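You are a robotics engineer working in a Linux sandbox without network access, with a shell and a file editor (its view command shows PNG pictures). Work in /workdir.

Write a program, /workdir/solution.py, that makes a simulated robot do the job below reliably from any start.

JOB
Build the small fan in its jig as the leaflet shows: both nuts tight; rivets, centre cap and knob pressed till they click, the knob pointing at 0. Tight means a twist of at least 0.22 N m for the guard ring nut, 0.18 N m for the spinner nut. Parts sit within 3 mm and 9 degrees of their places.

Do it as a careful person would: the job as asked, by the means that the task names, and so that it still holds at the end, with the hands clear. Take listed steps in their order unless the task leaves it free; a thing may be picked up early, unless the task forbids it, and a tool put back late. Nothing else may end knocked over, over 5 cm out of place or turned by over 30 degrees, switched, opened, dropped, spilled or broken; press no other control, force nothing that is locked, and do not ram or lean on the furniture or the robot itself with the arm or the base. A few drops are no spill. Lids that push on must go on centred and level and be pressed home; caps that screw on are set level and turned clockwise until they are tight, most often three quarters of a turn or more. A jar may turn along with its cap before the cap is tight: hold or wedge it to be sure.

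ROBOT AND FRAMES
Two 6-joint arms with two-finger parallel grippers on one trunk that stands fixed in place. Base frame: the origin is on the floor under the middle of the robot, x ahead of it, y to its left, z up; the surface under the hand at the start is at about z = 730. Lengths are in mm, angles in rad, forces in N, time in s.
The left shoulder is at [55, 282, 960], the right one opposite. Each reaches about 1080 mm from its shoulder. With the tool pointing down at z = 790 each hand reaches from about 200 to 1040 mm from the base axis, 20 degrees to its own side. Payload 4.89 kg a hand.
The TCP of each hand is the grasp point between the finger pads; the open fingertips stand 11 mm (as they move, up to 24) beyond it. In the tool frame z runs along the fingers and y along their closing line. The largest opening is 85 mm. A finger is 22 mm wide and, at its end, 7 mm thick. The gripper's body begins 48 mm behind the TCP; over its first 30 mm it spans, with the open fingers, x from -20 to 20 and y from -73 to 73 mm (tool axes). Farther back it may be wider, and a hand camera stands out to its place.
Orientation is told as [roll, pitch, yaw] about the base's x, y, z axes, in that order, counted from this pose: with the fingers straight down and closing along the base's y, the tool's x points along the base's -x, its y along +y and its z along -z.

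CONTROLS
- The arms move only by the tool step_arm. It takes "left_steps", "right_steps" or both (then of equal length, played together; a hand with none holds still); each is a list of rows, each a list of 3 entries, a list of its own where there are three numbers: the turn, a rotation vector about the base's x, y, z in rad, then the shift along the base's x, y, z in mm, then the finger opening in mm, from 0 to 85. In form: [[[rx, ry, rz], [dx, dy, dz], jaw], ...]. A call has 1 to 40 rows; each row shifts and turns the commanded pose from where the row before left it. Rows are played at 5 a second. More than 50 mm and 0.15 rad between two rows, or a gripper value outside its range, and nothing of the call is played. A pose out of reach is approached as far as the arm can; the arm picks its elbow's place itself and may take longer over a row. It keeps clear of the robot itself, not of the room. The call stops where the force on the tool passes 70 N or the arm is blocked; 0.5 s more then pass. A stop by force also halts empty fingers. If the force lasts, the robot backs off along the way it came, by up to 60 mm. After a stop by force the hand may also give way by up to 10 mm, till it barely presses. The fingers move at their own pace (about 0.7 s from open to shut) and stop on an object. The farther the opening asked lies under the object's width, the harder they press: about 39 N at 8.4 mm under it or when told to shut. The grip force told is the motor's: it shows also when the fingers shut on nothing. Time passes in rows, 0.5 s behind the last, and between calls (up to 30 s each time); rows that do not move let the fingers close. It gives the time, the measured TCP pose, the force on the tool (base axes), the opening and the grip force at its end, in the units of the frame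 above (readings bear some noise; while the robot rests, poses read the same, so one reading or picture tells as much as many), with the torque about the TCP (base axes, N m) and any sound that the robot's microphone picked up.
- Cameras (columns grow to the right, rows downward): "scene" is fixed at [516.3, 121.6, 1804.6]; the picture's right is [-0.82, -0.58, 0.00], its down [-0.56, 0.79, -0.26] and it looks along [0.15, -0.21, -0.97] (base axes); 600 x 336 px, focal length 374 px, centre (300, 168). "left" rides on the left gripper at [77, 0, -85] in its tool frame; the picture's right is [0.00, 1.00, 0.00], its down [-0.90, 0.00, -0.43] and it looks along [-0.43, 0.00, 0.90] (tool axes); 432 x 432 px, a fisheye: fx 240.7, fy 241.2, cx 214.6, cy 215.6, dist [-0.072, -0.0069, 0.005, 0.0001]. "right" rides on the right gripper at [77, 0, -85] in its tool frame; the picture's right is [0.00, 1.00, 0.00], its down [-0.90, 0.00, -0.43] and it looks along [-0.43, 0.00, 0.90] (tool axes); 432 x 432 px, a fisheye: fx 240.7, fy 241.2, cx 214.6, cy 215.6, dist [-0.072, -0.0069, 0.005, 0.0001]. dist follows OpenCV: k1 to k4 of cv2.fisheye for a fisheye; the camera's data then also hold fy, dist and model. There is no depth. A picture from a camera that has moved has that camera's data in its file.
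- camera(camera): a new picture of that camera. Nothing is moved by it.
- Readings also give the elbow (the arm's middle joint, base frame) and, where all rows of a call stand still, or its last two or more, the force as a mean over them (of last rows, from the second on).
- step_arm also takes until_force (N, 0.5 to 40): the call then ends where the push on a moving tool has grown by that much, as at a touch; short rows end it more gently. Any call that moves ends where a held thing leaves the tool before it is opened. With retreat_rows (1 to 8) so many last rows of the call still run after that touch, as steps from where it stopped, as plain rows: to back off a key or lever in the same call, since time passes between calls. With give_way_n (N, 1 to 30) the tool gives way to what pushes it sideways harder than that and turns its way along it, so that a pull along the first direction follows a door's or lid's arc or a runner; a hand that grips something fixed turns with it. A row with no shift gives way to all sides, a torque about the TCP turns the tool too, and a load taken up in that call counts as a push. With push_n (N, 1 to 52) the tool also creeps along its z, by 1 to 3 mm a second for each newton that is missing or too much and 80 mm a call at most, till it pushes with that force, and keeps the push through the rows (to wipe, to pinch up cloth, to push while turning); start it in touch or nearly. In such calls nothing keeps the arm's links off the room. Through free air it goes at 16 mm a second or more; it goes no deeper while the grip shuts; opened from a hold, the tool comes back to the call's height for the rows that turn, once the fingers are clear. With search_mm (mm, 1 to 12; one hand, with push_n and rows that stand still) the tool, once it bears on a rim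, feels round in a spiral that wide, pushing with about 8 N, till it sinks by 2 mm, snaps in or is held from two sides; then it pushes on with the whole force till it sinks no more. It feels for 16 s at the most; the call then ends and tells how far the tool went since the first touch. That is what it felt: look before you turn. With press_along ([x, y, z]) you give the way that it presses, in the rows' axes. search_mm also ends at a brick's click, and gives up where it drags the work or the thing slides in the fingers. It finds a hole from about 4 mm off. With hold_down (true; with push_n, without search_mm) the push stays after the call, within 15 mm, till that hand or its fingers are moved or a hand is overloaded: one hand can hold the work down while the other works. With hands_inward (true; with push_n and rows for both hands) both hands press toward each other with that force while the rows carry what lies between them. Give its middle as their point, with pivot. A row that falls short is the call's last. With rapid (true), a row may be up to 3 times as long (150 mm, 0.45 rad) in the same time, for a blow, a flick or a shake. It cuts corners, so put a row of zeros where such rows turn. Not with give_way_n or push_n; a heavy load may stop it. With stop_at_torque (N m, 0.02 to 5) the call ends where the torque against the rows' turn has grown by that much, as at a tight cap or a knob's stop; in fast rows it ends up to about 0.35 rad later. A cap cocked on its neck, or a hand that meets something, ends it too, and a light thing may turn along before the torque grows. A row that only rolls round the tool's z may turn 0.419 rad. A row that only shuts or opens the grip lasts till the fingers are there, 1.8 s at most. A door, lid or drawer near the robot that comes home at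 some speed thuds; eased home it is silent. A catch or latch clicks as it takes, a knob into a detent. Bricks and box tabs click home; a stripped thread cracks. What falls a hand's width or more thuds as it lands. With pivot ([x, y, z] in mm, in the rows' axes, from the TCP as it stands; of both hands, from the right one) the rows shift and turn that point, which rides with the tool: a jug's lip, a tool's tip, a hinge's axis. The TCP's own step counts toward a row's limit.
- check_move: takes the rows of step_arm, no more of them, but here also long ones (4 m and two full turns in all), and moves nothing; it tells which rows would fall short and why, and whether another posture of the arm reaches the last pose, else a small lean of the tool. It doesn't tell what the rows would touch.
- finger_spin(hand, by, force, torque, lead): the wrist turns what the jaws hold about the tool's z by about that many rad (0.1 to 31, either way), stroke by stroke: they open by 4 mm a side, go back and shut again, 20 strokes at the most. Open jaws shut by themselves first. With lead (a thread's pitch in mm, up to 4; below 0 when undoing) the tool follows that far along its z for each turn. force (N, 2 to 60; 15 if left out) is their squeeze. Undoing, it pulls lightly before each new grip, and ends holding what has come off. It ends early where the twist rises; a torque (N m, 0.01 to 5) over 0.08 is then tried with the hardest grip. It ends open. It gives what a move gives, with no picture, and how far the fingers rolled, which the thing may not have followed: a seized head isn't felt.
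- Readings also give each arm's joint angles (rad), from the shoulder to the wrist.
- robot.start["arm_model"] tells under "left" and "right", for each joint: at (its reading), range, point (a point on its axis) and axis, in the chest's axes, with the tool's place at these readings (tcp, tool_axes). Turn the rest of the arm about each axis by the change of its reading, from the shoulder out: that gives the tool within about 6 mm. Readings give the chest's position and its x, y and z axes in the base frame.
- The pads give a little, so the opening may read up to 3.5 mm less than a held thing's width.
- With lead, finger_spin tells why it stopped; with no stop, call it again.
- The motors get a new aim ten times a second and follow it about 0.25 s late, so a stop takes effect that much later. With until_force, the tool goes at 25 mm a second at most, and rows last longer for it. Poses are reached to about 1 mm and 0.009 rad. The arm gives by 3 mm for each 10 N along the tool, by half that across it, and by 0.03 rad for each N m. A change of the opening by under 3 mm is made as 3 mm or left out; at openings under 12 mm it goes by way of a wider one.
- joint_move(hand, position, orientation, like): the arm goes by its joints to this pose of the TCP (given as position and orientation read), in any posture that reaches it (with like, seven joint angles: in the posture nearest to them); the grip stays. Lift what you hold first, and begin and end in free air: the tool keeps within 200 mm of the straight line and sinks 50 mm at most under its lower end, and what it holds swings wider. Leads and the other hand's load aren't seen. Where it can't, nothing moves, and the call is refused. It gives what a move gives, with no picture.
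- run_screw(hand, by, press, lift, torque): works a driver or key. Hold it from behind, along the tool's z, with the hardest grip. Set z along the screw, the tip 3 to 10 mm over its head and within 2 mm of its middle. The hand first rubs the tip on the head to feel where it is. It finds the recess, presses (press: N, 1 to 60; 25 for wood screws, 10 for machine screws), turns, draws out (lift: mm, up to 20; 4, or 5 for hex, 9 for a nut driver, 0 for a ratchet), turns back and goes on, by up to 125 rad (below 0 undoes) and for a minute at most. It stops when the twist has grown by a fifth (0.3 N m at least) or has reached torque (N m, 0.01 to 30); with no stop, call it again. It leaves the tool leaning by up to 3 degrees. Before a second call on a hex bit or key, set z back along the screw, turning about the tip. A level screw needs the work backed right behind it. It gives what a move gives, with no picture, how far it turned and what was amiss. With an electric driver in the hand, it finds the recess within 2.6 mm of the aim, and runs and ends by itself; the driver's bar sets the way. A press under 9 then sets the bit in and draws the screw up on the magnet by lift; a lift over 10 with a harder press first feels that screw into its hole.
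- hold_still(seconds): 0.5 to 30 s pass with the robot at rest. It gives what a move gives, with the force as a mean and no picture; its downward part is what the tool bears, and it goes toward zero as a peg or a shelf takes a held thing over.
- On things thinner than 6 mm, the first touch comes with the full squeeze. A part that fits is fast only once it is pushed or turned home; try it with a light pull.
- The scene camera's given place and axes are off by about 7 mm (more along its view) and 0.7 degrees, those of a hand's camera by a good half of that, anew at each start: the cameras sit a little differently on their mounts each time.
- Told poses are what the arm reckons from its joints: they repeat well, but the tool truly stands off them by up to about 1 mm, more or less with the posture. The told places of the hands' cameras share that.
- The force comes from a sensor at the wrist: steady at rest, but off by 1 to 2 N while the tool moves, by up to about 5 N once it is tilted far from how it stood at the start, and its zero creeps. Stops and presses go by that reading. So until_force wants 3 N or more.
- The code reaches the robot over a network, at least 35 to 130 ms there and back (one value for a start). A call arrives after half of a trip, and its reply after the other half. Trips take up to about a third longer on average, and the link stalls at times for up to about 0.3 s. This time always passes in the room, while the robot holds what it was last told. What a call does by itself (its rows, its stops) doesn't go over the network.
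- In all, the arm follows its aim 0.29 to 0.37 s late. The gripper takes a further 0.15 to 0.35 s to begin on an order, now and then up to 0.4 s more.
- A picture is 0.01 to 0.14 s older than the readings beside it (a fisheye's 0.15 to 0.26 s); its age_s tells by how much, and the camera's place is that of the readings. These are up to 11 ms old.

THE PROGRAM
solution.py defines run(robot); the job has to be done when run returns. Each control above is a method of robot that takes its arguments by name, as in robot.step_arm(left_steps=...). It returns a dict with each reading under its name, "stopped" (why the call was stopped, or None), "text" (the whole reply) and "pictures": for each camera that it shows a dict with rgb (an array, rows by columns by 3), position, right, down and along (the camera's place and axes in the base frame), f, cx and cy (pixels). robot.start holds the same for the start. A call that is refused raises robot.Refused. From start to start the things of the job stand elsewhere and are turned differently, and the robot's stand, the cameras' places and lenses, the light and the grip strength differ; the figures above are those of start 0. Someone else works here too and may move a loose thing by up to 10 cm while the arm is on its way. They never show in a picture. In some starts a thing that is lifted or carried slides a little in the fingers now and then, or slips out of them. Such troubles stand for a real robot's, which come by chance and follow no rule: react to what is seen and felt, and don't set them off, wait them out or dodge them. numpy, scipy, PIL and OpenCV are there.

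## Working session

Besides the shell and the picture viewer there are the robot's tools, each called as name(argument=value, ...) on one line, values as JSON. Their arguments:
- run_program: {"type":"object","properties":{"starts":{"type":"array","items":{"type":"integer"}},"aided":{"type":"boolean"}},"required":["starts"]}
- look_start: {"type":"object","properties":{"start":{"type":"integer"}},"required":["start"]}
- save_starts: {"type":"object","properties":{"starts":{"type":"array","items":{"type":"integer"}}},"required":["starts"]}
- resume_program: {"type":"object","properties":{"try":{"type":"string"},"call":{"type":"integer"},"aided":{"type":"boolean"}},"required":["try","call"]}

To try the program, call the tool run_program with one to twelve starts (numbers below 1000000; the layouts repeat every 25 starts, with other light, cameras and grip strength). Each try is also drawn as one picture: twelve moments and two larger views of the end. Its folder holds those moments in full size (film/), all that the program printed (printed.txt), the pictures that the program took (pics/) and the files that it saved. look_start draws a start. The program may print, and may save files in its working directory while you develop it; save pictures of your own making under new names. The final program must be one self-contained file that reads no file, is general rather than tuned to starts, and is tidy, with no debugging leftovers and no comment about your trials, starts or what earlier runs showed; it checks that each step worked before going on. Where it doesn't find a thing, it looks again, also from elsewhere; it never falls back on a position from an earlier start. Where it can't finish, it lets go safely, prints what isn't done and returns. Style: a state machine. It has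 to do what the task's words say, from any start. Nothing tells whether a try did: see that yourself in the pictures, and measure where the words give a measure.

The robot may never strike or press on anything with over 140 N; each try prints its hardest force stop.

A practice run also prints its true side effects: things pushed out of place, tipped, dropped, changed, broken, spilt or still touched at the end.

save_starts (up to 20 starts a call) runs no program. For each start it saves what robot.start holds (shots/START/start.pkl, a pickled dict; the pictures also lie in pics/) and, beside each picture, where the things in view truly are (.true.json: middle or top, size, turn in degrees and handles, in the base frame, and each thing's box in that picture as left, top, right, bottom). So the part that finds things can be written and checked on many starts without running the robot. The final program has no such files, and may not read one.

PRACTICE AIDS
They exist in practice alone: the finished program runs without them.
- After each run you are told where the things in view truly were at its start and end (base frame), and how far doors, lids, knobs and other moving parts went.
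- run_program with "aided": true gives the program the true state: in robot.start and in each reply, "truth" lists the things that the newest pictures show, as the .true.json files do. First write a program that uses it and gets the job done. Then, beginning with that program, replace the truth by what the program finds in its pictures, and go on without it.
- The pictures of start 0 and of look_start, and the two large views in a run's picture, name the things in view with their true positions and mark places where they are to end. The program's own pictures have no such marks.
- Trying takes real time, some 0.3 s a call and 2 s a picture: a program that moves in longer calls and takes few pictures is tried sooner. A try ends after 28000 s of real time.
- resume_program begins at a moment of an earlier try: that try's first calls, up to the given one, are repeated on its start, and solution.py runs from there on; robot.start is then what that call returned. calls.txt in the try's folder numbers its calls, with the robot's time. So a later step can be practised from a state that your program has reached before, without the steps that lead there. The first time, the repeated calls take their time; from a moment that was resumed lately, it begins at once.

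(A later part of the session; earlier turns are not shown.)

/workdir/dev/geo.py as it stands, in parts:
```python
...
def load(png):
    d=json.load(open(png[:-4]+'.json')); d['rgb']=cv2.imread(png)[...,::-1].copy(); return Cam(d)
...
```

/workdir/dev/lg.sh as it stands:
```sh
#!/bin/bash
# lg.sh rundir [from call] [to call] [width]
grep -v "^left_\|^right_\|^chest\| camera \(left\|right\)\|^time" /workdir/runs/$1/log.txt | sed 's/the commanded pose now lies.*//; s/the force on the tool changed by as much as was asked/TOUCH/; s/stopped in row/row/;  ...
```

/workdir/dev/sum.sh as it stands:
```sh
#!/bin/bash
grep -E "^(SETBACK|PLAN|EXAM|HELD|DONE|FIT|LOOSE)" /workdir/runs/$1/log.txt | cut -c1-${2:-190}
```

```bash
cd /workdir && dev/sum.sh 019_start10 | tail -42; dev/lg.sh 019_start10 322 400 300; cat runs/019_start10/printed.txt | tail -30
```

```text
PLAN right cost 0.03 w 40 open 54 pick 0/23 put 0/-0 None
FIT pick [208] share 0.64 [0.18, 0.06, -0.11, -0.0, 0.01, 0.0]
FIT bring [214] share 0.56 [0.25, 0.34, -0.88, 0.0, -0.0, 0.0]
HELD grille@[0.1, 0.6, 167.1] t0 err[-0.6, -0.6, -0.6] truetilt 1 dyaw 1 vs plan [-0.62, 0.27, 0.63, -0.0, -0.0, -0.0]
FIT release [223, 225] share 0.68 [-1.97, -2.11, 0.49, -0.0, -0.0, -0.01]
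DONE 7 t793 grille@[-2.4, -2.2, 149.5] t0 err[-1.0, -0.3, 0.8] truetilt 0 dyaw 0
EXAM choose_grasp 0.92 rivet@[-151.1, -335.0, 22.5] t1 err[-0.9, -0.5, -0.1] truetilt 0 dyaw 0
PLAN right cost 0.02 w 14 open 28 pick 1/3 put 0/11 None
FIT pick [232] share 0.67 [-0.48, 0.09, -0.05, -0.0, -0.0, 0.0]
FIT bring [240] share 0.50 [-0.28, 0.29, -0.17, 0.0, -0.0, -0.0]
HELD rivet@[84.3, 82.2, 152.8] t0 err[-0.6, -0.8, -0.9] truetilt 1 dyaw 0 vs plan [0.21, 0.39, 0.68, -0.0, -0.0, 0.0]
DONE 8 t835 rivet@[84.8, 82.4, 132.0] t0 err[-1.0, -1.6, 0.4] truetilt 0 dyaw 0
EXAM choose_grasp 0.92 rivet@[-151.4, -377.7, 22.7] t0 err[-1.1, -0.3, 0.1] truetilt 0 dyaw 0
PLAN right cost 0.04 w 14 open 28 pick 0/-1 put 0/-37 None
FIT pick [254] share 0.67 [-0.06, 0.33, -0.04, 0.0, -0.0, -0.0]
FIT bring [260] share 0.50 [0.83, -0.51, -0.04, -0.0, -0.0, -0.0]
HELD rivet@[81.8, -89.6, 152.4] t0 err[-0.6, -0.5, -0.2] truetilt 0 dyaw 0 vs plan [-0.96, -0.03, -0.06, 0.0, -0.0, 0.0]
DONE 9 t874 rivet@[83.7, -88.5, 132.0] t1 err[-0.7, -1.5, 0.4] truetilt 0 dyaw 0
EXAM choose_grasp 0.91 rivet@[-196.2, -334.7, 22.8] t1 err[-1.0, -0.3, 0.1] truetilt 0 dyaw 0
PLAN right cost 0.07 w 14 open 28 pick 1/6 put 0/-54 None
FIT pick [274] share 0.63 [-0.62, -0.5, -0.04, -0.0, -0.0, 0.0]
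FIT bring [280] share 0.55 [0.71, -0.11, -0.07, -0.0, -0.0, -0.0]
HELD rivet@[-85.3, 84.3, 152.9] t0 err[-0.1, -1.1, 0.2] truetilt 2 dyaw 0 vs plan [-0.39, 0.26, -0.29, -0.0, -0.0, 0.0]
DONE 10 t912 rivet@[-85.8, 84.6, 132.0] t0 err[0.3, -0.7, 0.4] truetilt 0 dyaw 0
EXAM choose_grasp 0.89 rivet@[-196.3, -377.7, 22.7] t2 err[-1.0, -0.3, 0.0] truetilt 0 dyaw 0
PLAN right cost 0.04 w 14 open 28 pick 2/-4 put 0/21 None
FIT pick [294] share 0.67 [-0.07, -0.03, -0.05, -0.0, -0.0, 0.0]
FIT bring [300] share 0.55 [-0.61, -0.12, -0.24, 0.0, -0.0, -0.0]
HELD rivet@[-90.0, -86.4, 152.8] t0 err[-1.4, -0.7, -0.8] truetilt 2 dyaw 0 vs plan [0.59, 0.2, 0.03, -0.0, -0.0, -0.0]
DONE 11 t952 rivet@[-88.1, -87.1, 132.0] t0 err[-1.5, -1.4, 0.4] truetilt 0 dyaw 0
EXAM choose_grasp 0.77 centre cap@[-169.2, 365.5, 15.4] t2 err[-0.7, -0.1, -1.3] truetilt 0 dyaw 0
PLAN left cost 0.05 w 49 open 63 pick 2/35 put 0/-1 None
FIT pick [315] share 0.86 [0.44, 0.18, -0.23, -0.0, 0.0, 0.0]
FIT bring [321] share 0.79 [-0.66, -0.32, -0.41, 0.0, 0.01, -0.1]
HELD centre cap@[-3.0, -2.3, 185.3] t1 err[-0.6, -0.5, -2.3] truetilt 1 dyaw 0 vs plan [-0.22, -0.61, 0.25, 0.0, 0.01, 0.1]
DONE 12 t1000 centre cap@[-2.3, -2.2, 168.0] t0 err[-0.9, -2.4, 0.4] truetilt 0 dyaw 0
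EXAM choose_grasp 0.61 knob@[-169.2, 305.4, 16.4] t1 err[-0.5, -0.2, -0.2] truetilt 0 dyaw -1
PLAN left cost 0.01 w 32 open 46 pick 1/3 put 0/7 None
FIT pick [336] share 0.48 [0.38, -0.05, 0.01, -0.0, 0.0, 0.0]
FIT bring [342] share 0.41 [0.52, -0.69, 0.3, -0.0, -0.0, 0.01]
HELD knob@[-167.4, -0.5, 73.0] t0 err[1.0, -0.1, 0.4] truetilt 1 dyaw -0 vs plan [-1.34, -0.34, -0.79, 0.0, -0.0, -0.01]
DONE 13 t1048 knob@[-168.0, -0.0, 54.0] t0 err[0.4, -0.6, 0.4] truetilt 0 dyaw 7
#322 t982 L  3r d[0.3, 0.3, -4.5] j0 -> 715.1,-109.6,928.7 o 0.003,-0.01,-0.438 F -0.1,-0.2,0.5 T 0.04,0,0.06 w 48.7/42 
#323 t985 L  11r d[0.0, 0.0, -15.5] j0 {'until_force': 4.0}-> 715.3,-109.4,914.6 o 0.002,-0.012,-0.438 F 0.3,0.7,3 T -0.05,-0.02,0.05 w 48.7/42 
   off aim [0.4 0.2 1.6] [-0.001, 0.0, -0.003]
#324 t993 L  7r d[0.0, 0.0, 0.0] j0 {'push_n': 8.0, 'press_along': [0, 0, -1], 'search_mm': 3.5}-> 714.2,-107.6,914.6 o -0.005,-0.023,-0.428 F 0.6,-0.2,0.9 T 0.01,-0.04,0.04 w 48.7/42 the left tool went since the first touch: [-0.9, 1.9, 0.0] | row 7: it sank and bears again, or is held from two sid
STATE press_held n 324 t993
#325 t995 L  7r d[0.0, 0.0, 0.0] j0 {'push_n': 26.0, 'press_along': [0, 0, -1]}-> 714.8,-107.9,913.1 o -0.003,-0.033,-0.426 F -4.8,3.9,26.2 T 0.03,0.03,0.06 w 48.7/41 heard: snap
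   off aim [ 0.6 -0.3 -1.5] [-0.002, -0.01, 0.002]
#326 t996 L  5r d[0.0, 0.0, 0.0] j0 {'push_n': 2.0, 'press_along': [0, 0, -1]}-> 714.9,-107.7,913.2 o -0.005,-0.028,-0.426 F 0.5,-2.4,2.5 T -0.05,-0.15,0.06 w 48.7/42 
   off aim [ 0.7 -0.1 -1.4] [-0.002, -0.005, 0.002]
#327 t998 L  1r d[0.0, 0.0, 0.0] j57 -> 714.4,-107.4,911.8 o -0.005,-0.028,-0.426 F -0.2,0.3,0.2 T -0.03,-0.03,0.05 w 58/0 
   off aim [-0.5  0.3 -1.4] [0.0, 0.0, 0.0]
#328 t1000 L  7r d[0.0, 0.0, 26.0] j57 -> 714.6,-107.6,938.1 o -0.005,-0.028,-0.426 F -0.3,-0.3,-0.1 T 0.05,-0.04,0.03 w 58/0 
   off aim [-0.3  0.1 -1.1] [0.0, 0.0, 0.0]
DONE 12 t1000 centre cap@[-2.3, -2.2, 168.0] t0 err[-0.9, -2.4, 0.4] truetilt 0 dyaw 0
STATE find n 328 t1000
STATE examine n 328 t1000
#329 t1004 L  18r d[-140.5, 259.5, -146.6] j57 -> 574.2,152,791.6 o 0.002,0.302,0 F 0.1,-0.8,0.6 T 0.09,-0.04,0.04 w 57.7/0 
#330 t1006 L  1r d[0.0, 0.0, 0.0] j85 -> 574.2,152,791.6 o 0.002,0.304,0 F 0,-0.8,0.8 T 0.08,-0.07,0.04 w 85.2/0 
#332 t1008 L  7r d[0.1, 90.0, 0.2] j85 -> 574.1,242.2,791.7 o 0.002,0.302,0 F -0.3,-0.6,0.3 T 0.07,-0.1,0.05 w 85.2/0 
EXAM choose_grasp 0.61 knob@[-169.2, 305.4, 16.4] t1 err[-0.5, -0.2, -0.2] truetilt 0 dyaw -1
STATE choose_grasp n 333 t1008
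PLAN left cost 0.01 w 32 open 46 pick 1/3 put 0/7 None
STATE pick n 333 t1008
#334 t1010 L  4r d[-26.8, -44.7, -2.2] j85 -> 547.1,197.2,790 o -0.014,0.004,-0.11 F -0.1,-0.7,0 T 0.11,0,0.05 w 85.2/0 
#335 t1013 L  6r d[0.0, 0.0, 0.0] j46 -> 547.1,197.2,790 o -0.014,0.004,-0.11 F 0,-0.4,0.2 T 0.07,0,0.05 w 46.5/0 
FIT pick [336] share 0.48 [0.38, -0.05, 0.01, -0.0, 0.0, 0.0]
#337 t1014 L  4r d[0.5, -0.1, -10.0] j46 -> 547.3,197.1,780 o -0.014,0.004,-0.11 F -0.5,-0.5,0.2 T 0.07,-0.08,0.06 w 46.5/0 
#338 t1017 L  8r d[0.1, -0.1, -14.1] j46 {'until_force': 5.0}-> 547.3,197.1,765.4 o -0.014,0.004,-0.11 F 0.2,0,0.7 T 0.01,0.02,0.06 w 46.5/0 
#339 t1018 L  1r d[0.0, 0.0, 0.0] j0 -> 547.2,197.1,765.5 o -0.014,0.004,-0.11 F -0.1,-0.2,0.7 T 0.02,0,0.07 w 30.7/42 
#340 t1021 L  8r d[0.0, 0.0, 32.0] j0 -> 547.8,197.4,797.2 o -0.014,0.004,-0.11 F -0.2,-0.1,-0.2 T 0.01,-0.02,0.04 w 30.7/42 
STATE carry n 340 t1021
#341 t1025 L  17r d[1.1, -305.3, 24.1] j0 -> 549,-108.2,821.7 o 0.002,0.002,-0.52 F -0.2,-0.4,0.4 T 0.07,-0.03,0.06 w 30.7/42 
FIT bring [342] share 0.41 [0.52, -0.69, 0.3, -0.0, -0.0, 0.01]
HELD knob@[-167.4, -0.5, 73.0] t0 err[1.0, -0.1, 0.4] truetilt 1 dyaw -0 vs plan [-1.34, -0.34, -0.79, 0.0, -0.0, -0.01]
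STATE insert n 342 t1025
#343 t1026 L  3r d[-0.5, 0.6, -5.2] j0 -> 548.6,-107.3,816.5 o 0.002,0.001,-0.529 F -0.3,-0.6,0.3 T 0.1,-0.04,0.05 w 30.7/42 
#344 t1029 L  11r d[0.0, 0.0, -16.5] j0 {'until_force': 4.0}-> 548.4,-108,804 o 0.002,0.001,-0.529 F -0.4,-0.1,1.3 T 0.01,-0.04,0.06 w 30.7/42 row 11: TOUCH; 
STATE press_held n 344 t1029
#345 t1031 L  7r d[0.0, 0.0, 0.0] j0 {'push_n': 26.0, 'press_along': [0, 0, -1]}-> 548.9,-108.5,801.7 o 0.004,-0.005,-0.529 F -2.3,2.5,25.1 T 0.06,0.04,0.05 w 29.4/42 
   off aim [ 0.4 -1.  -2.3] [-0.001, -0.007, 0.001]
#346 t1033 L  5r d[0.0, 0.0, 0.0] j0 {'push_n': 2.0, 'press_along': [0, 0, -1]}-> 549,-107.7,802.1 o 0.001,0,-0.529 F -0.1,-0.6,2.8 T -0.02,0.01,0.05 w 29.4/42 
   off aim [ 0.5 -0.2 -1.9] [-0.001, -0.001, 0.001]
#347 t1034 L  1r d[0.0, 0.0, 0.0] j40 -> 548.8,-108,801.2 o 0.001,0,-0.529 F 0.1,0.1,-0.1 T -0.01,0.01,0.06 w 39.7/0 
#348 t1037 L  7r d[0.0, 0.0, 26.0] j40 -> 548.4,-107.6,827 o 0.001,0,-0.529 F -0.1,-0.1,-0.5 T 0.01,-0.01,0.05 w 39.7/0 
   off aim [-0.6  0.1 -1.1] [0.0, 0.0, 0.0]
STATE press_home n 348 t1037
#349 t1038 L  1r d[0.0, 0.0, 0.0] j0 -> 548.4,-107.6,826.9 o 0.001,0,-0.529 F -0.3,0,-0.3 T 0.01,-0.04,0.03 w 0/34 
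#350 t1040 L  7r d[0.6, -0.9, -1.5] j0 -> 548.7,-108.6,825.9 o 0.001,0,-0.529 F 0.1,-0.1,0 T 0.01,0.02,0.06 w 0/34 
#351 t1043 L  9r d[0.0, 0.0, -13.0] j0 {'until_force': 4.0}-> 548.8,-108.8,817.2 o 0.001,0,-0.529 F -0.1,0,0.7 T -0.01,-0.03,0.06 w 0/33 row 8: TOUCH; 
#352 t1045 L  7r d[0.0, 0.0, 0.0] j0 {'push_n': 30.0, 'press_along': [0, 0, -1]}-> 548.7,-109.2,815.9 o 0,-0.002,-0.529 F -5.3,2.6,29.7 T 0.15,0.17,0.06 w 0/32 heard: snap
   off aim [-0.5 -0.6 -1.3] [-0.001, -0.002, -0.004]
#353 t1046 L  5r d[0.0, 0.0, 0.0] j0 {'push_n': 2.0, 'press_along': [0, 0, -1]}-> 548.5,-108.7,816 o 0,-0.002,-0.529 F 0.2,-2.1,2.8 T 0.02,-0.02,0.07 w 0/32 
   off aim [-0.7 -0.1 -1.2] [-0.001, -0.002, -0.004]
#354 t1048 L  5r d[0.0, 0.0, 22.0] j0 -> 548.4,-108.2,837.8 o 0.001,0,-0.529 F 0,-0.3,-0.4 T 0.04,0,0.05 w 0/33 
DONE 13 t1048 knob@[-168.0, -0.0, 54.0] t0 err[0.4, -0.6, 0.4] truetilt 0 dyaw 7
STATE finish n 354 t1048
#355 t1054 L  23r d[-28.5, 480.4, 222.1] j0 -> 520.3,372.1,1059.3 o -0.002,0.005,0.007 F 0.2,-0.1,0.2 T 0.01,0.01,0.06 w 0/34 
hub: it stands 10.7 mm above its seat
The fan is built.
```

```bash
cd /workdir && python3 - <<'E'
import pickle,glob,json
fs=sorted(glob.glob('runs/019_start10/v*.pkl'))
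for f in fs[-2:]:
    t=pickle.load(open(f,'rb'))['truth']
    print(f)
    for x in t:
        if x['name'] in('dial knob','small fan body') or 'jig' in x['name']: print(x)
d=json.load(open('shots/10/pics/000_scene.true.json'))
print({k:v for k,v in d.items() if k!='things'})
for x in d['things']: print(x)
E
ls runs/019_start10/film; ls start0 start0/pics; tail -5 runs/019_start10/calls.txt
```

```text
runs/019_start10/v0336.pkl
{'name': 'dial knob', 'centre': [548.0, 197.0, 747.0], 'size': [32.0, 32.0, 16.0], 'yaw': -65.0, 'tilt': 0, 'foot_top_z': [739.0, 755.0]}
{'name': 'small fan body', 'centre': [633.0, -108.0, 800.0], 'size': [87.0, 254.0, 122.0], 'yaw': -90.0, 'tilt': 0, 'foot_top_z': [739.0, 860.0]}
{'name': 'fan jig board', 'centre': [663.0, -108.0, 792.0], 'size': [800.0, 340.0, 125.0], 'yaw': -90.0, 'tilt': 0, 'foot_top_z': [730.0, 855.0]}
runs/019_start10/v0342.pkl
{'name': 'dial knob', 'centre': [549.0, -109.0, 803.0], 'size': [32.0, 32.0, 16.0], 'yaw': -89.0, 'tilt': 1, 'foot_top_z': [795.0, 811.0]}
{'name': 'small fan body', 'centre': [633.0, -108.0, 800.0], 'size': [87.0, 254.0, 122.0], 'yaw': -90.0, 'tilt': 0, 'foot_top_z': [739.0, 860.0]}
{'name': 'fan jig board', 'centre': [663.0, -108.0, 792.0], 'size': [800.0, 340.0, 125.0], 'yaw': -90.0, 'tilt': 0, 'foot_top_z': [730.0, 855.0]}
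{'time_s': 0.0}
{'name': 'white guard basket', 'centre': [737.0, 112.0, 764.0], 'size': [218.0, 218.0, 50.0], 'yaw': -75.0, 'tilt': 0, 'foot_top_z': [739.0, 789.0], 'box': [149, 176, 272, 255]}
{'name': 'rotor hub', 'centre': [548.0, 67.0, 748.0], 'size': [49.0, 49.0, 18.0], 'yaw': -90.0, 'tilt': 0, 'foot_top_z': [739.0, 757.0], 'box': [304, 209, 329, 231]}
{'name': 'rotor blade', 'centre': [544.0, -214.0, 752.0], 'size': [84.0, 56.0, 21.0], 'yaw': 0.0, 'tilt': 0, 'foot_top_z': [741.0, 762.0], 'box': [319, 149, 353, 156]}
{'name': 'rotor blade', 'centre': [544.0, -292.0, 752.0], 'size': [84.0, 56.0, 21.0], 'yaw': 0.0, 'tilt': 0, 'foot_top_z': [741.0, 762.0], 'box': [324, 136, 356, 143]}
{'name': 'rotor blade', 'centre': [544.0, -370.0, 752.0], 'size': [84.0, 56.0, 21.0], 'yaw': 0.0, 'tilt': 0, 'foot_top_z': [741.0, 762.0], 'box': [328, 124, 358, 131]}
{'name': 'green-rimmed grille', 'centre': [718.0, -378.0, 760.0], 'size': [218.0, 218.0, 43.0], 'yaw': -90.0, 'tilt': 0, 'foot_top_z': [739.0, 782.0], 'box': [242, 108, 322, 143]}
{'name': 'guard ring nut', 'centre': [548.0, -8.0, 746.0], 'size': [44.0, 44.0, 14.0], 'yaw': -90.0, 'tilt': 0, 'foot_top_z': [739.0, 753.0], 'box': [312, 191, 332, 208]}
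{'name': 'spinner nut', 'centre': [548.0, 137.0, 749.0], 'size': [42.0, 42.0, 21.0], 'yaw': -90.0, 'tilt': 0, 'foot_top_z': [739.0, 760.0], 'box': [299, 234, 322, 254]}
{'name': 'push rivet', 'centre': [523.0, -443.0, 753.0], 'size': [14.0, 14.0, 24.0], 'yaw': -90.0, 'tilt': 0, 'foot_top_z': [741.0, 765.0]}
{'name': 'push rivet', 'centre': [568.0, -443.0, 753.0], 'size': [14.0, 14.0, 24.0], 'yaw': -90.0, 'tilt': 0, 'foot_top_z': [741.0, 765.0]}
{'name': 'push rivet', 'centre': [523.0, -486.0, 753.0], 'size': [14.0, 14.0, 24.0], 'yaw': -90.0, 'tilt': 0, 'foot_top_z': [741.0, 765.0]}
{'name': 'push rivet', 'centre': [568.0, -486.0, 753.0], 'size': [14.0, 14.0, 24.0], 'yaw': -90.0, 'tilt': 0, 'foot_top_z': [741.0, 765.0]}
{'name': 'centre cap', 'centre': [548.0, 257.0, 747.0], 'size': [49.0, 49.0, 16.0], 'yaw': -90.0, 'tilt': 0, 'foot_top_z': [739.0, 755.0], 'box': [281, 278, 313, 308]}
{'name': 'dial knob', 'centre': [548.0, 197.0, 747.0], 'size': [32.0, 32.0, 16.0], 'yaw': -65.0, 'tilt': 0, 'foot_top_z': [739.0, 755.0], 'box': [295, 257, 314, 276]}
{'name': 'small fan body', 'centre': [634.0, -108.0, 800.0], 'size': [87.0, 254.0, 122.0], 'yaw': -90.0, 'tilt': 0, 'foot_top_z': [739.0, 860.0], 'box': [237, 125, 347, 188]}
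{'name': 'fan jig board', 'centre': [663.0, -108.0, 792.0], 'size': [800.0, 340.0, 125.0], 'yaw': -90.0, 'tilt': 0, 'foot_top_z': [730.0, 855.0], 'box': [122, 108, 364, 321]}
00_0s.png
01_31s.png
02_58s.png
03_86s.png
04_115s.png
05_147s.png
06_307s.png
07_406s.png
08_503s.png
09_700s.png
10_872s.png
11_1054s.png
start0:
pics

start0/pics:
000_left.json
000_left.png
000_right.json
000_right.png
000_scene.json
000_scene.png
351 1042.6 s step_arm
352 1044.7 s step_arm
353 1046.5 s step_arm
354 1048.2 s step_arm
355 1053.6 s step_arm
```

View /workdir/runs/019_start10/film.png

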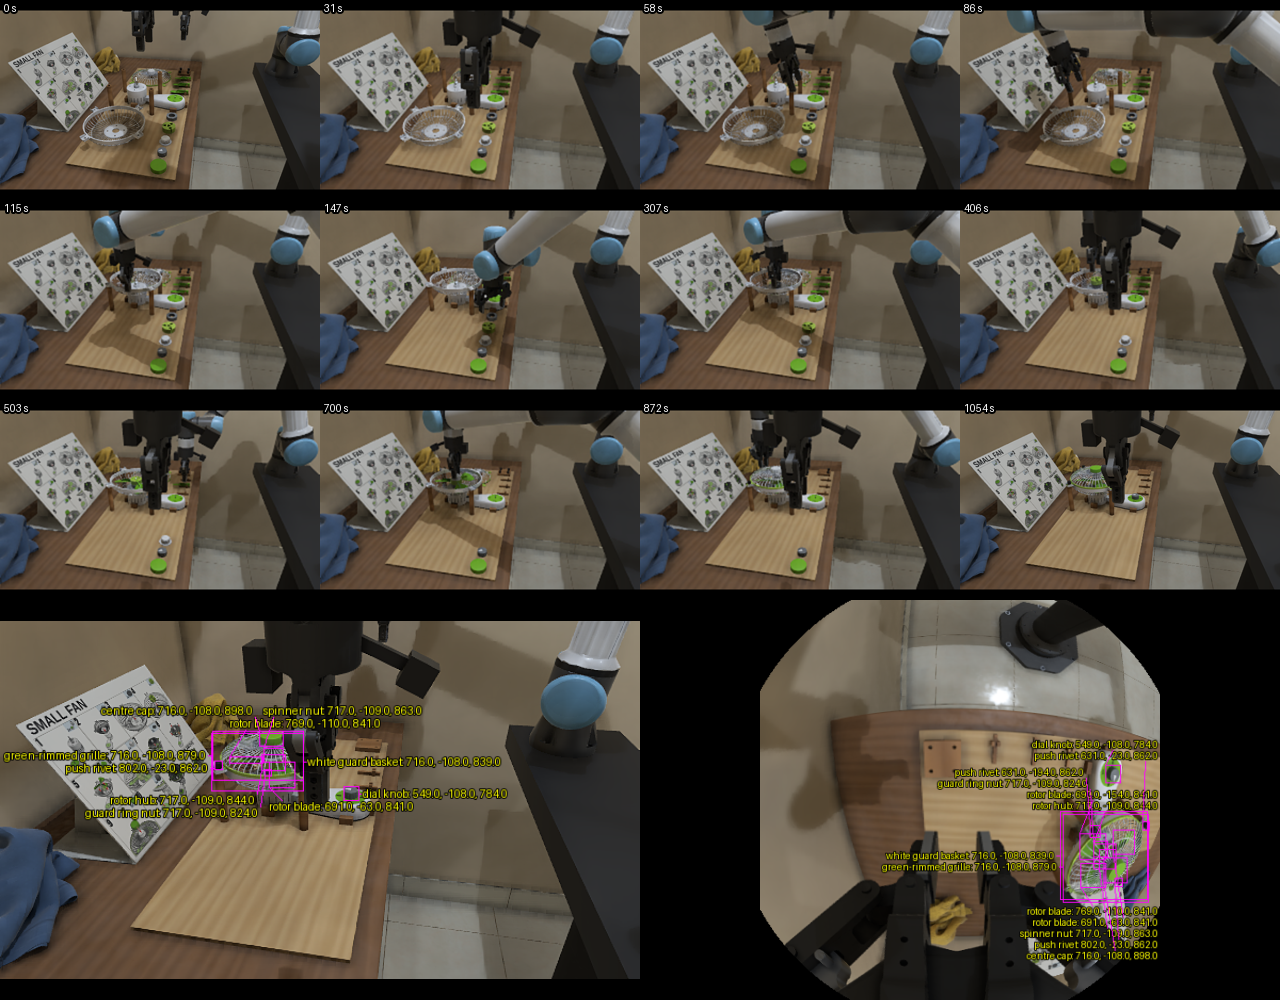

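```bash
cd /workdir && grep -n "SETBACK\|DONE" runs/019_start2/log.txt | cut -c1-150 | head -30; dev/lg.sh 019_start2 222 300 290
```

```text
73:DONE 0 t130 basket@[0.2, -0.2, 109.1] t0 err[-0.4, -0.1, -0.0] truetilt 0 dyaw 0
110:DONE 1 t355 guard ring nut@[0.0, 0.0, 94.0] t0 err[-1.6, 2.0, -0.2] truetilt 0 dyaw 0
150:DONE 2 t411 hub@[0.8, -0.7, 114.0] t1 err[-0.8, 0.3, -0.1] truetilt 0 dyaw -0
188:DONE 3 t452 blade@[-25.6, -45.5, 109.0] t6 err[-0.2, 0.6, -0.1] truetilt 6 dyaw -1
227:DONE 4 t500 blade@[-26.4, 42.7, 109.1] t5 err[-1.0, -1.2, -0.0] truetilt 7 dyaw -1
294:DONE 5 t570 blade@[52.6, 0.1, 110.4] t4 err[-1.9, 1.0, 0.3] truetilt 4 dyaw -0
331:DONE 6 t791 spinner nut@[0.9, -0.7, 133.5] t0 err[-2.7, -0.6, 0.3] truetilt 0 dyaw 0
369:SETBACK release 242 it does not sit in its seat
409:DONE 7 t887 grille@[2.6, 2.1, 149.4] t0 err[-1.0, 0.1, 0.2] truetilt 0 dyaw -0
460:SETBACK press_home 297 it did not click
494:SETBACK carry 318 the right hand was held up: stopped in row 8 (right hand): the held thing left the tool; the commanded pose is now the measured 
579:SETBACK insert 372 the right hand was held up: stopped in row 7 (right hand): the arm was blocked (forearm on something outside); the commanded po
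590:SETBACK insert 377 the right hand was held up: stopped in row 7 (right hand): the arm was blocked (forearm on something outside); the commanded po
602:SETBACK insert 383 the right hand was held up: stopped in row 7 (right hand): the arm was blocked (forearm on something outside); the commanded po
614:SETBACK insert 388 the right hand was held up: stopped in row 7 (right hand): the arm was blocked (forearm on something outside); the commanded po
626:SETBACK insert 393 the right hand was held up: stopped in row 5 (right hand): the arm was blocked (forearm on something outside); the commanded po
638:SETBACK insert 398 the right hand was held up: stopped in row 5 (right hand): the arm was blocked (forearm on something outside); the commanded po
#222 t799 R  9r d[11.5, -138.4, -0.1] j85 -> 883.3,-420.9,895.2 o -0.003,0.298,-0.003 F -0.2,0.6,0.6 T -0.06,-0.04,-0.01 w 85.2/0 
EXAM choose_grasp 0.75 grille@[24.5, -340.1, 31.3] t1 err[-1.5, -0.1, 1.1] truetilt 0 dyaw -0
STATE choose_grasp n 223 t799
PLAN right cost 0.26 w 40 open 54 pick 6/24 put 6/-3 None
STATE pick n 223 t799
#224 t802 R  6r d[7.7, 73.2, -77.2] j85 -> 891.2,-347.3,817.8 o -0.012,-0.094,0.331 F 0.1,-0.2,0.7 T 0.01,-0.01,0.01 w 85.2/0 
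#225 t804 R  6r d[0.0, 0.0, 0.0] j54 -> 891.3,-347.6,817.5 o -0.012,-0.094,0.331 F 0.1,-0.4,0.7 T 0.03,0,0.01 w 54.4/0 
FIT pick [226] share 0.50 [0.27, 1.12, -0.55, -0.0, 0.0, 0.0]
#227 t806 R  4r d[0.5, 1.1, -10.4] j54 -> 891.6,-346.4,807.6 o -0.012,-0.094,0.331 F 0.1,-0.5,0.3 T 0.03,0.02,-0.01 w 54.4/0 
#228 t808 R  8r d[0.1, -0.1, -14.1] j54 {'until_force': 5.0}-> 891.9,-346.6,793.2 o -0.012,-0.094,0.331 F 0.5,-0.4,0.5 T 0.04,0.05,0.01 w 54.4/0 
#229 t810 R  1r d[0.0, 0.0, 0.0] j0 -> 891.9,-346.6,793.3 o -0.012,-0.094,0.331 F 0.2,-0.5,0.5 T 0.02,0.01,0 w 40/39 
#230 t812 R  8r d[0.0, 0.0, 32.0] j0 -> 892,-346.7,825.6 o -0.012,-0.094,0.331 F 0.7,0.1,-0.5 T -0.03,0.06,-0.03 w 40/39 
STATE carry n 230 t812
#231 t817 R  19r d[-24.3, 338.4, 105.2] j0 -> 867.5,-8.4,930.2 o 0.007,-0.098,0.267 F 0.5,-0.6,-0.4 T 0.06,0.05,0.01 w 40/39 
FIT bring [232] share 0.48 [0.23, 0.95, -1.03, 0.01, 0.0, 0.0]
HELD grille@[0.4, 0.6, 166.7] t1 err[-0.2, 0.6, -0.5] truetilt 1 dyaw -0 vs plan [-0.26, 0.85, 0.99, -0.01, 0.0, -0.0]
STATE insert n 232 t817
#233 t818 R  3r d[-0.4, -0.4, -3.9] j0 -> 867.6,-8.5,926.4 o -0.005,-0.101,0.26 F 0.6,-0.1,0.1 T -0.02,0.08,0 w 40/38 
#234 t821 R  11r d[0.0, 0.0, -16.5] j0 {'until_force': 4.0}-> 867.3,-8.7,918.1 o -0.012,-0.101,0.26 F -0.1,0.3,0.5 T -0.13,-0.1,0.03 w 40/39 row 9: TOUCH; 
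#235 t831 R  7r d[0.0, 0.0, 0.0] j0 {'push_n': 8.0, 'press_along': [0, 0, -1], 'search_mm': 3.5}-> 861.7,-8,915.8 o -0.038,-0.103,0.271 F 0.6,1.1,0.5 T 0,-0.02,-0.06 w 40/39 the right tool went since the first touch: [-5.8, 0.8, -2.5] | row 7: it sank and bears again, or is held from two s
STATE release n 235 t831
#236 t832 R  1r d[0.0, 0.0, 0.0] j48 -> 861.7,-8,915.8 o -0.038,-0.103,0.271 F 0.1,-0.4,0.1 T 0.04,0,0.01 w 48.5/0 
#237 t834 R  7r d[0.0, 0.0, 26.0] j48 -> 861.6,-7.8,941.3 o -0.038,-0.103,0.271 F -0.1,-0.2,0.4 T 0.02,-0.02,-0.02 w 48.5/0 
#238 t836 R  8r d[-61.1, 46.5, 68.9] j48 -> 800.5,38,1011 o 0,0.002,0.002 F 0.2,-0.1,0.1 T 0,0.01,-0.01 w 48.5/0 
#239 t838 R  1r d[0.0, 0.0, 0.0] j85 -> 800.5,38,1011 o 0,0.002,0.002 F 0,0,0.4 T 0,0,-0.01 w 85.2/0 
#241 t840 R  9r d[40.8, -118.6, -0.1] j85 -> 841.2,-80.5,1010.7 o 0,0.002,0.002 F 0,0.6,0.7 T -0.11,0.02,0 w 85.2/0 
FIT release [240, 242] share 0.69 [-5.46, -1.46, 3.22, -0.03, 0.01, -0.0]
SETBACK release 242 it does not sit in its seat
STATE recover n 242 t840
#243 t841 R  1r d[0.0, 0.0, 0.0] j85 -> 841.2,-80.4,1010.6 o 0,0.002,0.002 F 0,0.1,0.5 T -0.04,0.03,0 w 85.2/0 
#244 t843 R  6r d[0.0, 0.0, 25.0] j85 -> 841.6,-80.1,1035.2 o 0,0.002,0.002 F -0.1,0.1,-0.2 T -0.02,-0.03,-0.02 w 85.2/0 
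STATE find n 244 t843
STATE examine n 244 t843
#245 t845 R  6r d[-51.4, -37.8, -23.1] j85 -> 790,-118,1013 o 0.002,0.3,0.003 F -0.2,0.5,0.6 T -0.06,-0.03,0.01 w 85.2/0 
#247 t848 R  8r d[-45.5, 101.2, -0.2] j85 -> 744.6,-16.9,1012.6 o 0.002,0.3,0.003 F -0.3,-0.3,0.1 T 0.04,-0.06,-0.04 w 85.2/0 
EXAM choose_grasp 0.69 grille@[-5.4, -0.7, 152.9] t2 err[-1.0, 0.3, -0.3] truetilt 2 dyaw -0
STATE choose_grasp n 248 t848
PLAN right cost 0.32 w 40 open 54 pick 11/-4 put 11/-3 None
STATE pick n 248 t848
#249 t851 R  7r d[117.2, 9.9, -72.3] j85 -> 862.2,-7,939.9 o -0.031,-0.178,0.26 F 0.6,-0.5,0.1 T 0.04,0.07,0.02 w 85.2/0 
#250 t853 R  6r d[0.0, 0.0, 0.0] j54 -> 862.2,-6.9,939.9 o -0.031,-0.178,0.26 F 0.4,-0.3,0.1 T -0.01,0.05,0.01 w 54.4/0 
FIT pick [251] share 0.54 [1.11, 0.3, -0.32, -0.0, -0.0, -0.0]
#252 t855 R  4r d[1.0, 0.2, -10.2] j54 -> 862.3,-7,929.9 o -0.035,-0.184,0.267 F 0.2,0.1,0.3 T -0.04,0.02,-0.01 w 54.4/0 
#253 t857 R  8r d[0.3, -0.4, -14.0] j54 {'until_force': 5.0}-> 862.7,-7,915.4 o -0.035,-0.184,0.267 F 0.4,-0.2,0.4 T 0,0.05,0 w 54.4/0 
#254 t859 R  1r d[0.0, 0.0, 0.0] j0 -> 862.7,-7.1,915.5 o -0.035,-0.184,0.267 F 0.3,-0.3,0.4 T 0.03,0.05,0.01 w 40/39 
#255 t861 R  8r d[0.0, 0.0, 32.0] j0 -> 862.7,-7.4,947.9 o -0.035,-0.184,0.267 F 0.4,0,-0.5 T -0.01,0.05,-0.03 w 40/39 
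STATE carry n 255 t861
#256 t863 R  6r d[3.9, -1.1, -17.0] j0 -> 867.2,-8.4,930.5 o 0.002,-0.201,0.26 F 0.6,-0.4,-0.5 T 0.05,0.05,0.02 w 40/38 
FIT bring [257] share 0.57 [-0.47, 0.4, -0.8, 0.0, 0.01, -0.0]
HELD grille@[0.2, 0.1, 166.9] t1 err[-0.4, 0.1, -1.3] truetilt 0 dyaw -0 vs plan [0.23, 0.5, 0.3, -0.01, 0.01, 0.0]
STATE insert n 257 t863
#258 t865 R  3r d[-0.1, -0.2, -4.1] j0 -> 867.1,-8.5,927 o -0.002,-0.207,0.27 F 0.7,-0.1,-0.5 T -0.01,0.08,0.01 w 40/38 
#259 t867 R  11r d[0.0, 0.0, -16.5] j0 {'until_force': 4.0}-> 867,-8.4,918.1 o -0.004,-0.207,0.27 F 0.2,-0.2,1 T 0.01,0.02,0.04 w 40/38 row 9: TOUCH; 
#260 t878 R  7r d[0.0, 0.0, 0.0] j0 {'push_n': 8.0, 'press_along': [0, 0, -1], 'search_mm': 3.5}-> 869.9,-6,912.2 o 0,-0.217,0.312 F -0.1,-0.5,0.3 T 0,-0.03,0.03 w 40/38 the right tool went since the first touch: [2.8, 2.2, -5.9] | row 7: it sank and bears again, or is held from two sides;
STATE release n 260 t878
#261 t879 R  1r d[0.0, 0.0, 0.0] j48 -> 869.9,-5.9,912.2 o 0,-0.217,0.312 F 0.3,-0.1,0.5 T -0.02,0.05,0.02 w 48.5/0 
#262 t881 R  7r d[0.0, 0.0, 26.0] j48 -> 869.9,-6.1,938.1 o 0,-0.217,0.312 F 0.2,-0.4,0.2 T 0.03,0,0 w 48.5/0 
#263 t883 R  8r d[-69.3, 44.6, 72.4] j48 -> 801,38.5,1010.7 o -0.003,0.004,-0.002 F -0.2,0.2,-0.1 T -0.02,-0.06,0 w 48.5/0 
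#264 t885 R  1r d[0.0, 0.0, 0.0] j85 -> 800.9,38.4,1010.4 o -0.003,0.004,-0.002 F -0.2,-0.1,0.2 T 0.01,-0.05,0 w 85.2/0 
#266 t887 R  10r d[40.7, -118.7, -0.1] j85 -> 841.5,-79.8,1010.2 o -0.003,0.004,-0.002 F -0.3,0.6,0.5 T -0.08,-0.03,0 w 85.2/0 
FIT release [265, 267] share 0.71 [2.38, 2.26, 0.37, 0.0, 0.0, 0.05]
DONE 7 t887 grille@[2.6, 2.1, 149.4] t0 err[-1.0, 0.1, 0.2] truetilt 0 dyaw -0
STATE find n 267 t887
STATE examine n 267 t887
#268 t892 R  18r d[-95.0, -265.4, -222.9] j85 -> 746.3,-345.5,787.8 o 0.005,0.303,0.002 F -0.4,0.5,0.7 T -0.06,-0.06,-0.01 w 85.2/0 
#270 t894 R  7r d[0.0, -80.9, -0.1] j85 -> 746.6,-426.2,787.4 o 0.005,0.303,0.002 F -0.4,1.2,0.5 T -0.14,-0.04,0.02 w 85.2/0 
EXAM choose_grasp 0.89 rivet@[-150.1, -378.0, 22.2] t0 err[-1.0, 0.2, -1.0] truetilt 0 dyaw 0
STATE choose_grasp n 271 t894
PLAN right cost 1.14 w 14 open 28 pick 34/-4 put 34/8 None
STATE pick n 271 t894
#272 t898 R  10r d[-37.1, 42.5, 18.6] j85 -> 709.7,-383.3,806 o -0.012,-0.602,-0.206 F 0.2,-0.9,0.3 T 0.08,0,0.06 w 85.2/0 
#273 t900 R  6r d[0.0, 0.0, 0.0] j28 -> 709.4,-383.4,806.1 o -0.012,-0.602,-0.206 F 0.3,-1.1,0.2 T 0.1,0,0.07 w 28.4/0 
FIT pick [274] share 0.46 [1.42, -0.58, -0.14, 0.0, 0.0, -0.0]
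#275 t902 R  4r d[1.4, -0.8, -10.1] j28 -> 710.9,-384.8,795.6 o -0.012,-0.602,-0.206 F 0.2,-1,0.3 T 0.1,0.03,0.06 w 28.4/0 
#276 t904 R  7r d[0.0, 0.0, -13.9] j28 {'until_force': 5.0}-> 710.8,-384.8,782.2 o -0.012,-0.602,-0.206 F 0.7,-0.4,0.3 T 0.02,0.07,0.04 w 28.4/0 
#277 t906 R  1r d[0.0, 0.0, 0.0] j0 -> 710.8,-384.8,782.2 o -0.012,-0.602,-0.206 F 0.8,-0.3,0.8 T 0.01,0.11,0.02 w 13.6/39 
#278 t908 R  8r d[0.0, 0.0, 32.0] j0 -> 710.7,-384.6,814.4 o -0.012,-0.602,-0.206 F 0.3,-0.7,-0.1 T 0.06,-0.03,0.02 w 13.6/39 
STATE carry n 278 t908
#279 t914 R  27r d[233.6, 464.1, 99.2] j0 -> 944.3,79.9,913.2 o -0.004,-0.6,0.525 F 1.5,-0.8,0.5 T 0.04,0.18,0.13 w 13.6/39 
FIT bring [280] share 1.00 [0.12, 0.75, 0.13, 0.01, -0.0, -0.01]
HELD rivet@[83.7, 92.4, 153.2] t0 err[1.2, 1.3, -1.0] truetilt 0 dyaw 0 vs plan [-0.28, 0.59, 0.3, -0.0, -0.01, 0.01]
STATE insert n 280 t914
#281 t915 R  3r d[-0.1, -0.6, -5.1] j0 -> 943.8,78.9,907.8 o -0.011,-0.595,0.539 F 1.6,-0.9,0.7 T 0.08,0.22,0.13 w 13.6/39 
#282 t917 R  13r d[0.0, 0.0, -18.5] j0 {'until_force': 4.0}-> 943.9,78.6,902.5 o -0.013,-0.595,0.539 F 1.7,-0.8,1.2 T 0.02,0.2,0.12 w 13.6/38 row 8: TOUCH; 
#283 t921 R  7r d[0.0, 0.0, 0.0] j0 {'push_n': 8.0, 'press_along': [0, 0, -1], 'search_mm': 3.5}-> 945,79.3,895.9 o -0.005,-0.613,0.535 F 2.1,-0.9,1.4 T 0.1,0.12,0.13 w 13.6/39 the right tool went since the first touch: [1.3, 0.3, -6.2] | row 7: it sank and bears again, or is held from two
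STATE press_held n 283 t921
#284 t923 R  7r d[0.0, 0.0, 0.0] j0 {'push_n': 26.0, 'press_along': [0, 0, -1]}-> 944.9,79.2,895.7 o -0.007,-0.63,0.537 F -2,-1.8,25.6 T 0.1,0.18,0.14 w 13.6/38 
   off aim [-0.1 -0.1 -0.2] [0.007, -0.015, 0.001]
#285 t925 R  5r d[0.0, 0.0, 0.0] j0 {'push_n': 2.0, 'press_along': [0, 0, -1]}-> 945.5,79.5,895.8 o -0.005,-0.614,0.536 F 2,-0.5,2.6 T 0.06,0.1,0.12 w 13.6/38 
#286 t926 R  1r d[0.0, 0.0, 0.0] j22 -> 945.3,79.3,894.7 o -0.005,-0.614,0.536 F 1.5,-0.9,0.3 T 0.08,0.17,0.12 w 22.4/0 
   off aim [-0.2 -0.2 -1.1] [0.0, 0.0, 0.0]
#287 t928 R  7r d[0.0, 0.0, 26.0] j22 -> 945.4,79.6,920.6 o -0.005,-0.614,0.536 F 2.1,-0.9,-0.6 T 0.13,0.16,0.15 w 22.4/0 
   off aim [-0.1  0.1 -1.2] [0.0, 0.0, 0.0]
STATE press_home n 287 t928
#288 t930 R  1r d[0.0, 0.0, 0.0] j0 -> 945.4,79.6,920.6 o -0.005,-0.614,0.536 F 1.8,-0.8,-0.4 T 0.09,0.15,0.11 w 0/29 
#289 t932 R  6r d[2.1, 1.8, -11.7] j0 -> 947.4,81.5,908.9 o -0.005,-0.6,0.527 F 2.2,-0.8,0.3 T 0.06,0.25,0.15 w 0/29 
#290 t934 R  9r d[0.0, 0.0, -13.0] j0 {'until_force': 4.0}-> 947.4,81.7,905.4 o -0.005,-0.6,0.527 F 1.7,-0.6,1.7 T 0.04,0.23,0.16 w 0/29 row 6: TOUCH; 
#291 t936 R  7r d[0.0, 0.0, 0.0] j0 {'push_n': 30.0, 'press_along': [0, 0, -1]}-> 946.8,82.5,904.5 o -0.006,-0.627,0.529 F -0.4,1.3,29.7 T 0.18,0.1,0.13 w 0/29 
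   off aim [-0.7  1.1 -0.9] [0.011, -0.025, 0.002]
#292 t938 R  5r d[0.0, 0.0, 0.0] j0 {'push_n': 2.0, 'press_along': [0, 0, -1]}-> 947.4,81.1,905.2 o -0.005,-0.602,0.527 F 1.2,-0.3,2.6 T 0.06,0.13,0.07 w 0/29 
#293 t940 R  7r d[0.0, 0.0, 0.0] j0 {'push_n': 51.0, 'press_along': [0, 0, -1]}-> 946.5,84.6,903.8 o -0.005,-0.646,0.532 F 0.2,4.1,49.1 T 0.38,0,0.21 w 0/29 
   off aim [-0.9  3.5 -1.4] [0.022, -0.038, 0.005]
#294 t941 R  5r d[0.0, 0.0, 0.0] j0 {'push_n': 2.0, 'press_along': [0, 0, -1]}-> 947.1,81.3,904.7 o -0.005,-0.602,0.527 F 1.7,-0.4,4.1 T 0.07,0.22,0.13 w 0/30 
#295 t943 R  7r d[0.0, 0.0, 0.0] j0 {'push_n': 52.0, 'press_along': [0, 0, -1]}-> 947.2,85.3,903.5 o -0.005,-0.651,0.532 F 1.7,6.2,50.2 T 0.38,-0.09,0.2 w 0/29 
   off aim [ 0.1  4.  -1.2] [0.025, -0.042, 0.005]
#296 t945 R  5r d[0.0, 0.0, 0.0] j0 {'push_n': 2.0, 'press_along': [0, 0, -1]}-> 947.2,81.3,904.7 o -0.005,-0.602,0.527 F 0.6,-0.6,4.1 T 0.11,0.09,0.09 w 0/29 
#297 t947 R  5r d[0.0, 0.0, 22.0] j0 -> 947.5,81.3,924.7 o -0.005,-0.6,0.527 F 1.3,-0.8,0 T 0.1,0.13,0.1 w 0/28 
   off aim [ 0.3  0.  -2. ] [-0.001, 0.002, -0.0]
SETBACK press_home 297 it did not click
STATE recover n 297 t947
#298 t948 R  1r d[0.0, 0.0, 0.0] j28 -> 947.7,81.3,924.3 o 0,-0.597,0.523 F 1.6,-0.8,0 T 0.08,0.16,0.12 w 28.1/0 
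#299 t950 R  6r d[0.0, 0.0, 25.0] j28 -> 947.5,81.2,949.3 o 0,-0.595,0.523 F 1.7,-0.6,-0.1 T 0.04,0.17,0.07 w 28.1/0 
STATE find n 299 t950
STATE examine n 299 t950
#300 t956 R  26r d[-427.5, -419.2, 110.4] j28 -> 520,-338.3,1059.1 o 0.004,-0.003,0.002 F 0.2,-0.1,0.5 T 0,0.02,-0.01 w 28.1/0 
```

```bash
cd /workdir && cat > tmp/body.py <<'E'
import pickle,glob,sys
for r in sys.argv[1:]:
    last={}; print(r)
    for f in sorted(glob.glob(f'/workdir/runs/{r}/v*.pkl')):
        t=pickle.load(open(f,'rb'))['truth']; out=[]
        for x in t:
            k={'small fan body':'F','white guard basket':'B','green-rimmed grille':'G','fan jig board':'J'}.get(x['name'])
            if k:
                v='%g,%g,%g y%g t%g'%(*x['centre'],x['yaw'],x['tilt'])
                if last.get(k)!=v: out.append(k+':'+v); last[k]=v
        if out: print(f[-7:-4],'  '.join(out))
E
python3 tmp/body.py 019_start9 019_start10 019_start2 | cut -c1-200; grep -h "FIT.*bring\|HELD basket" runs/019_start10/log.txt runs/019_start2/log.txt | grep -B1 "HELD basket"
```

```text
019_start9
003 B:825,330,764 y-96 t0  G:818,-278,760 y-90 t0  F:734,-8,800 y-90 t0  J:763,-8,792 y-90 t0
065 B:821,-6,888 y-86 t2
072 B:818,-8,839 y-87 t0
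100 B:817,-6,839 y-86 t0  F:733,-7,800 y-89 t0
227 G:817,-7,898 y-88 t0
235 B:817,-5,839 y-87 t0  G:818,-5,879 y-87 t0  F:733,-6,800 y-89 t0
266 B:818,-5,839 y-86 t0  G:817,-4,880 y-86 t0  F:734,-7,800 y-89 t0
277 B:817,-5,839 y-86 t0  F:733,-7,800 y-89 t0
294 B:818,-5,839 y-86 t0  G:817,-5,880 y-86 t0
312 B:817,-5,839 y-86 t0
323 B:818,-5,839 y-86 t0
327 B:820,-5,839 y-86 t0  G:820,-5,880 y-86 t0  F:736,-7,800 y-89 t0  J:765,-8,792 y-90 t0
331 B:821,-5,839 y-86 t0  G:820,-4,880 y-86 t0  F:737,-6,800 y-89 t0  J:766,-8,792 y-90 t0
337 B:822,-4,839 y-86 t0  G:821,-4,880 y-86 t0  F:738,-6,800 y-89 t0  J:767,-7,792 y-90 t0
019_start10
003 B:737,112,764 y-75 t0  G:718,-378,760 y-90 t0  F:634,-108,800 y-90 t0  J:663,-108,792 y-90 t0
048 B:716,-107,890 y-91 t1
055 B:717,-108,839 y-90 t0
083 B:716,-106,839 y-89 t0  F:633,-107,800 y-89 t0
203 F:632,-107,800 y-90 t0
214 G:718,-107,898 y-91 t1
223 B:716,-110,839 y-91 t0  G:716,-110,879 y-91 t0  F:632,-109,800 y-91 t0
249 B:717,-109,839 y-91 t0  G:716,-109,879 y-91 t0  F:633,-109,800 y-91 t0
269 B:717,-109,839 y-90 t0  G:716,-109,879 y-90 t0
331 B:716,-108,839 y-90 t0  G:716,-108,879 y-90 t0  F:633,-108,800 y-90 t0
019_start2
003 B:930,333,764 y180 t0  G:893,-348,760 y-86 t0  F:784,-8,800 y-90 t0  J:813,-8,792 y-90 t0
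047 B:867,-7,891 y180 t1
055 B:868,-8,839 y180 t0
084 B:870,-10,839 y-178 t0  F:785,-9,800 y-90 t0
104 B:869,-9,839 y-178 t0
221 B:871,-8,839 y-177 t0  F:786,-9,800 y-90 t0
232 G:868,-8,897 y-89 t1
240 B:870,-9,839 y-178 t0  G:863,-9,883 y-90 t2  F:785,-9,800 y-90 t0
257 G:868,-8,898 y-90 t0
265 B:871,-7,839 y-177 t0  G:871,-6,879 y-87 t0  F:786,-7,800 y-90 t0
302 G:871,-7,879 y-87 t0
FIT bring [48] share 0.61 [-1.36, 1.05, -1.74, 0.02, -0.0, -0.01]
HELD basket@[-1.3, 0.7, 159.9] t1 err[0.0, -0.4, 0.2] truetilt 1 dyaw 1 vs plan [1.05, 1.05, 2.07, -0.02, -0.0, 0.01]
--
FIT bring [47] share 0.58 [-0.13, 0.88, -1.42, 0.01, -0.02, -0.0]
HELD basket@[-0.4, 1.2, 160.9] t1 err[-0.0, 0.3, -0.3] truetilt 1 dyaw -0 vs plan [0.14, 0.88, 1.4, -0.01, -0.02, 0.0]
```

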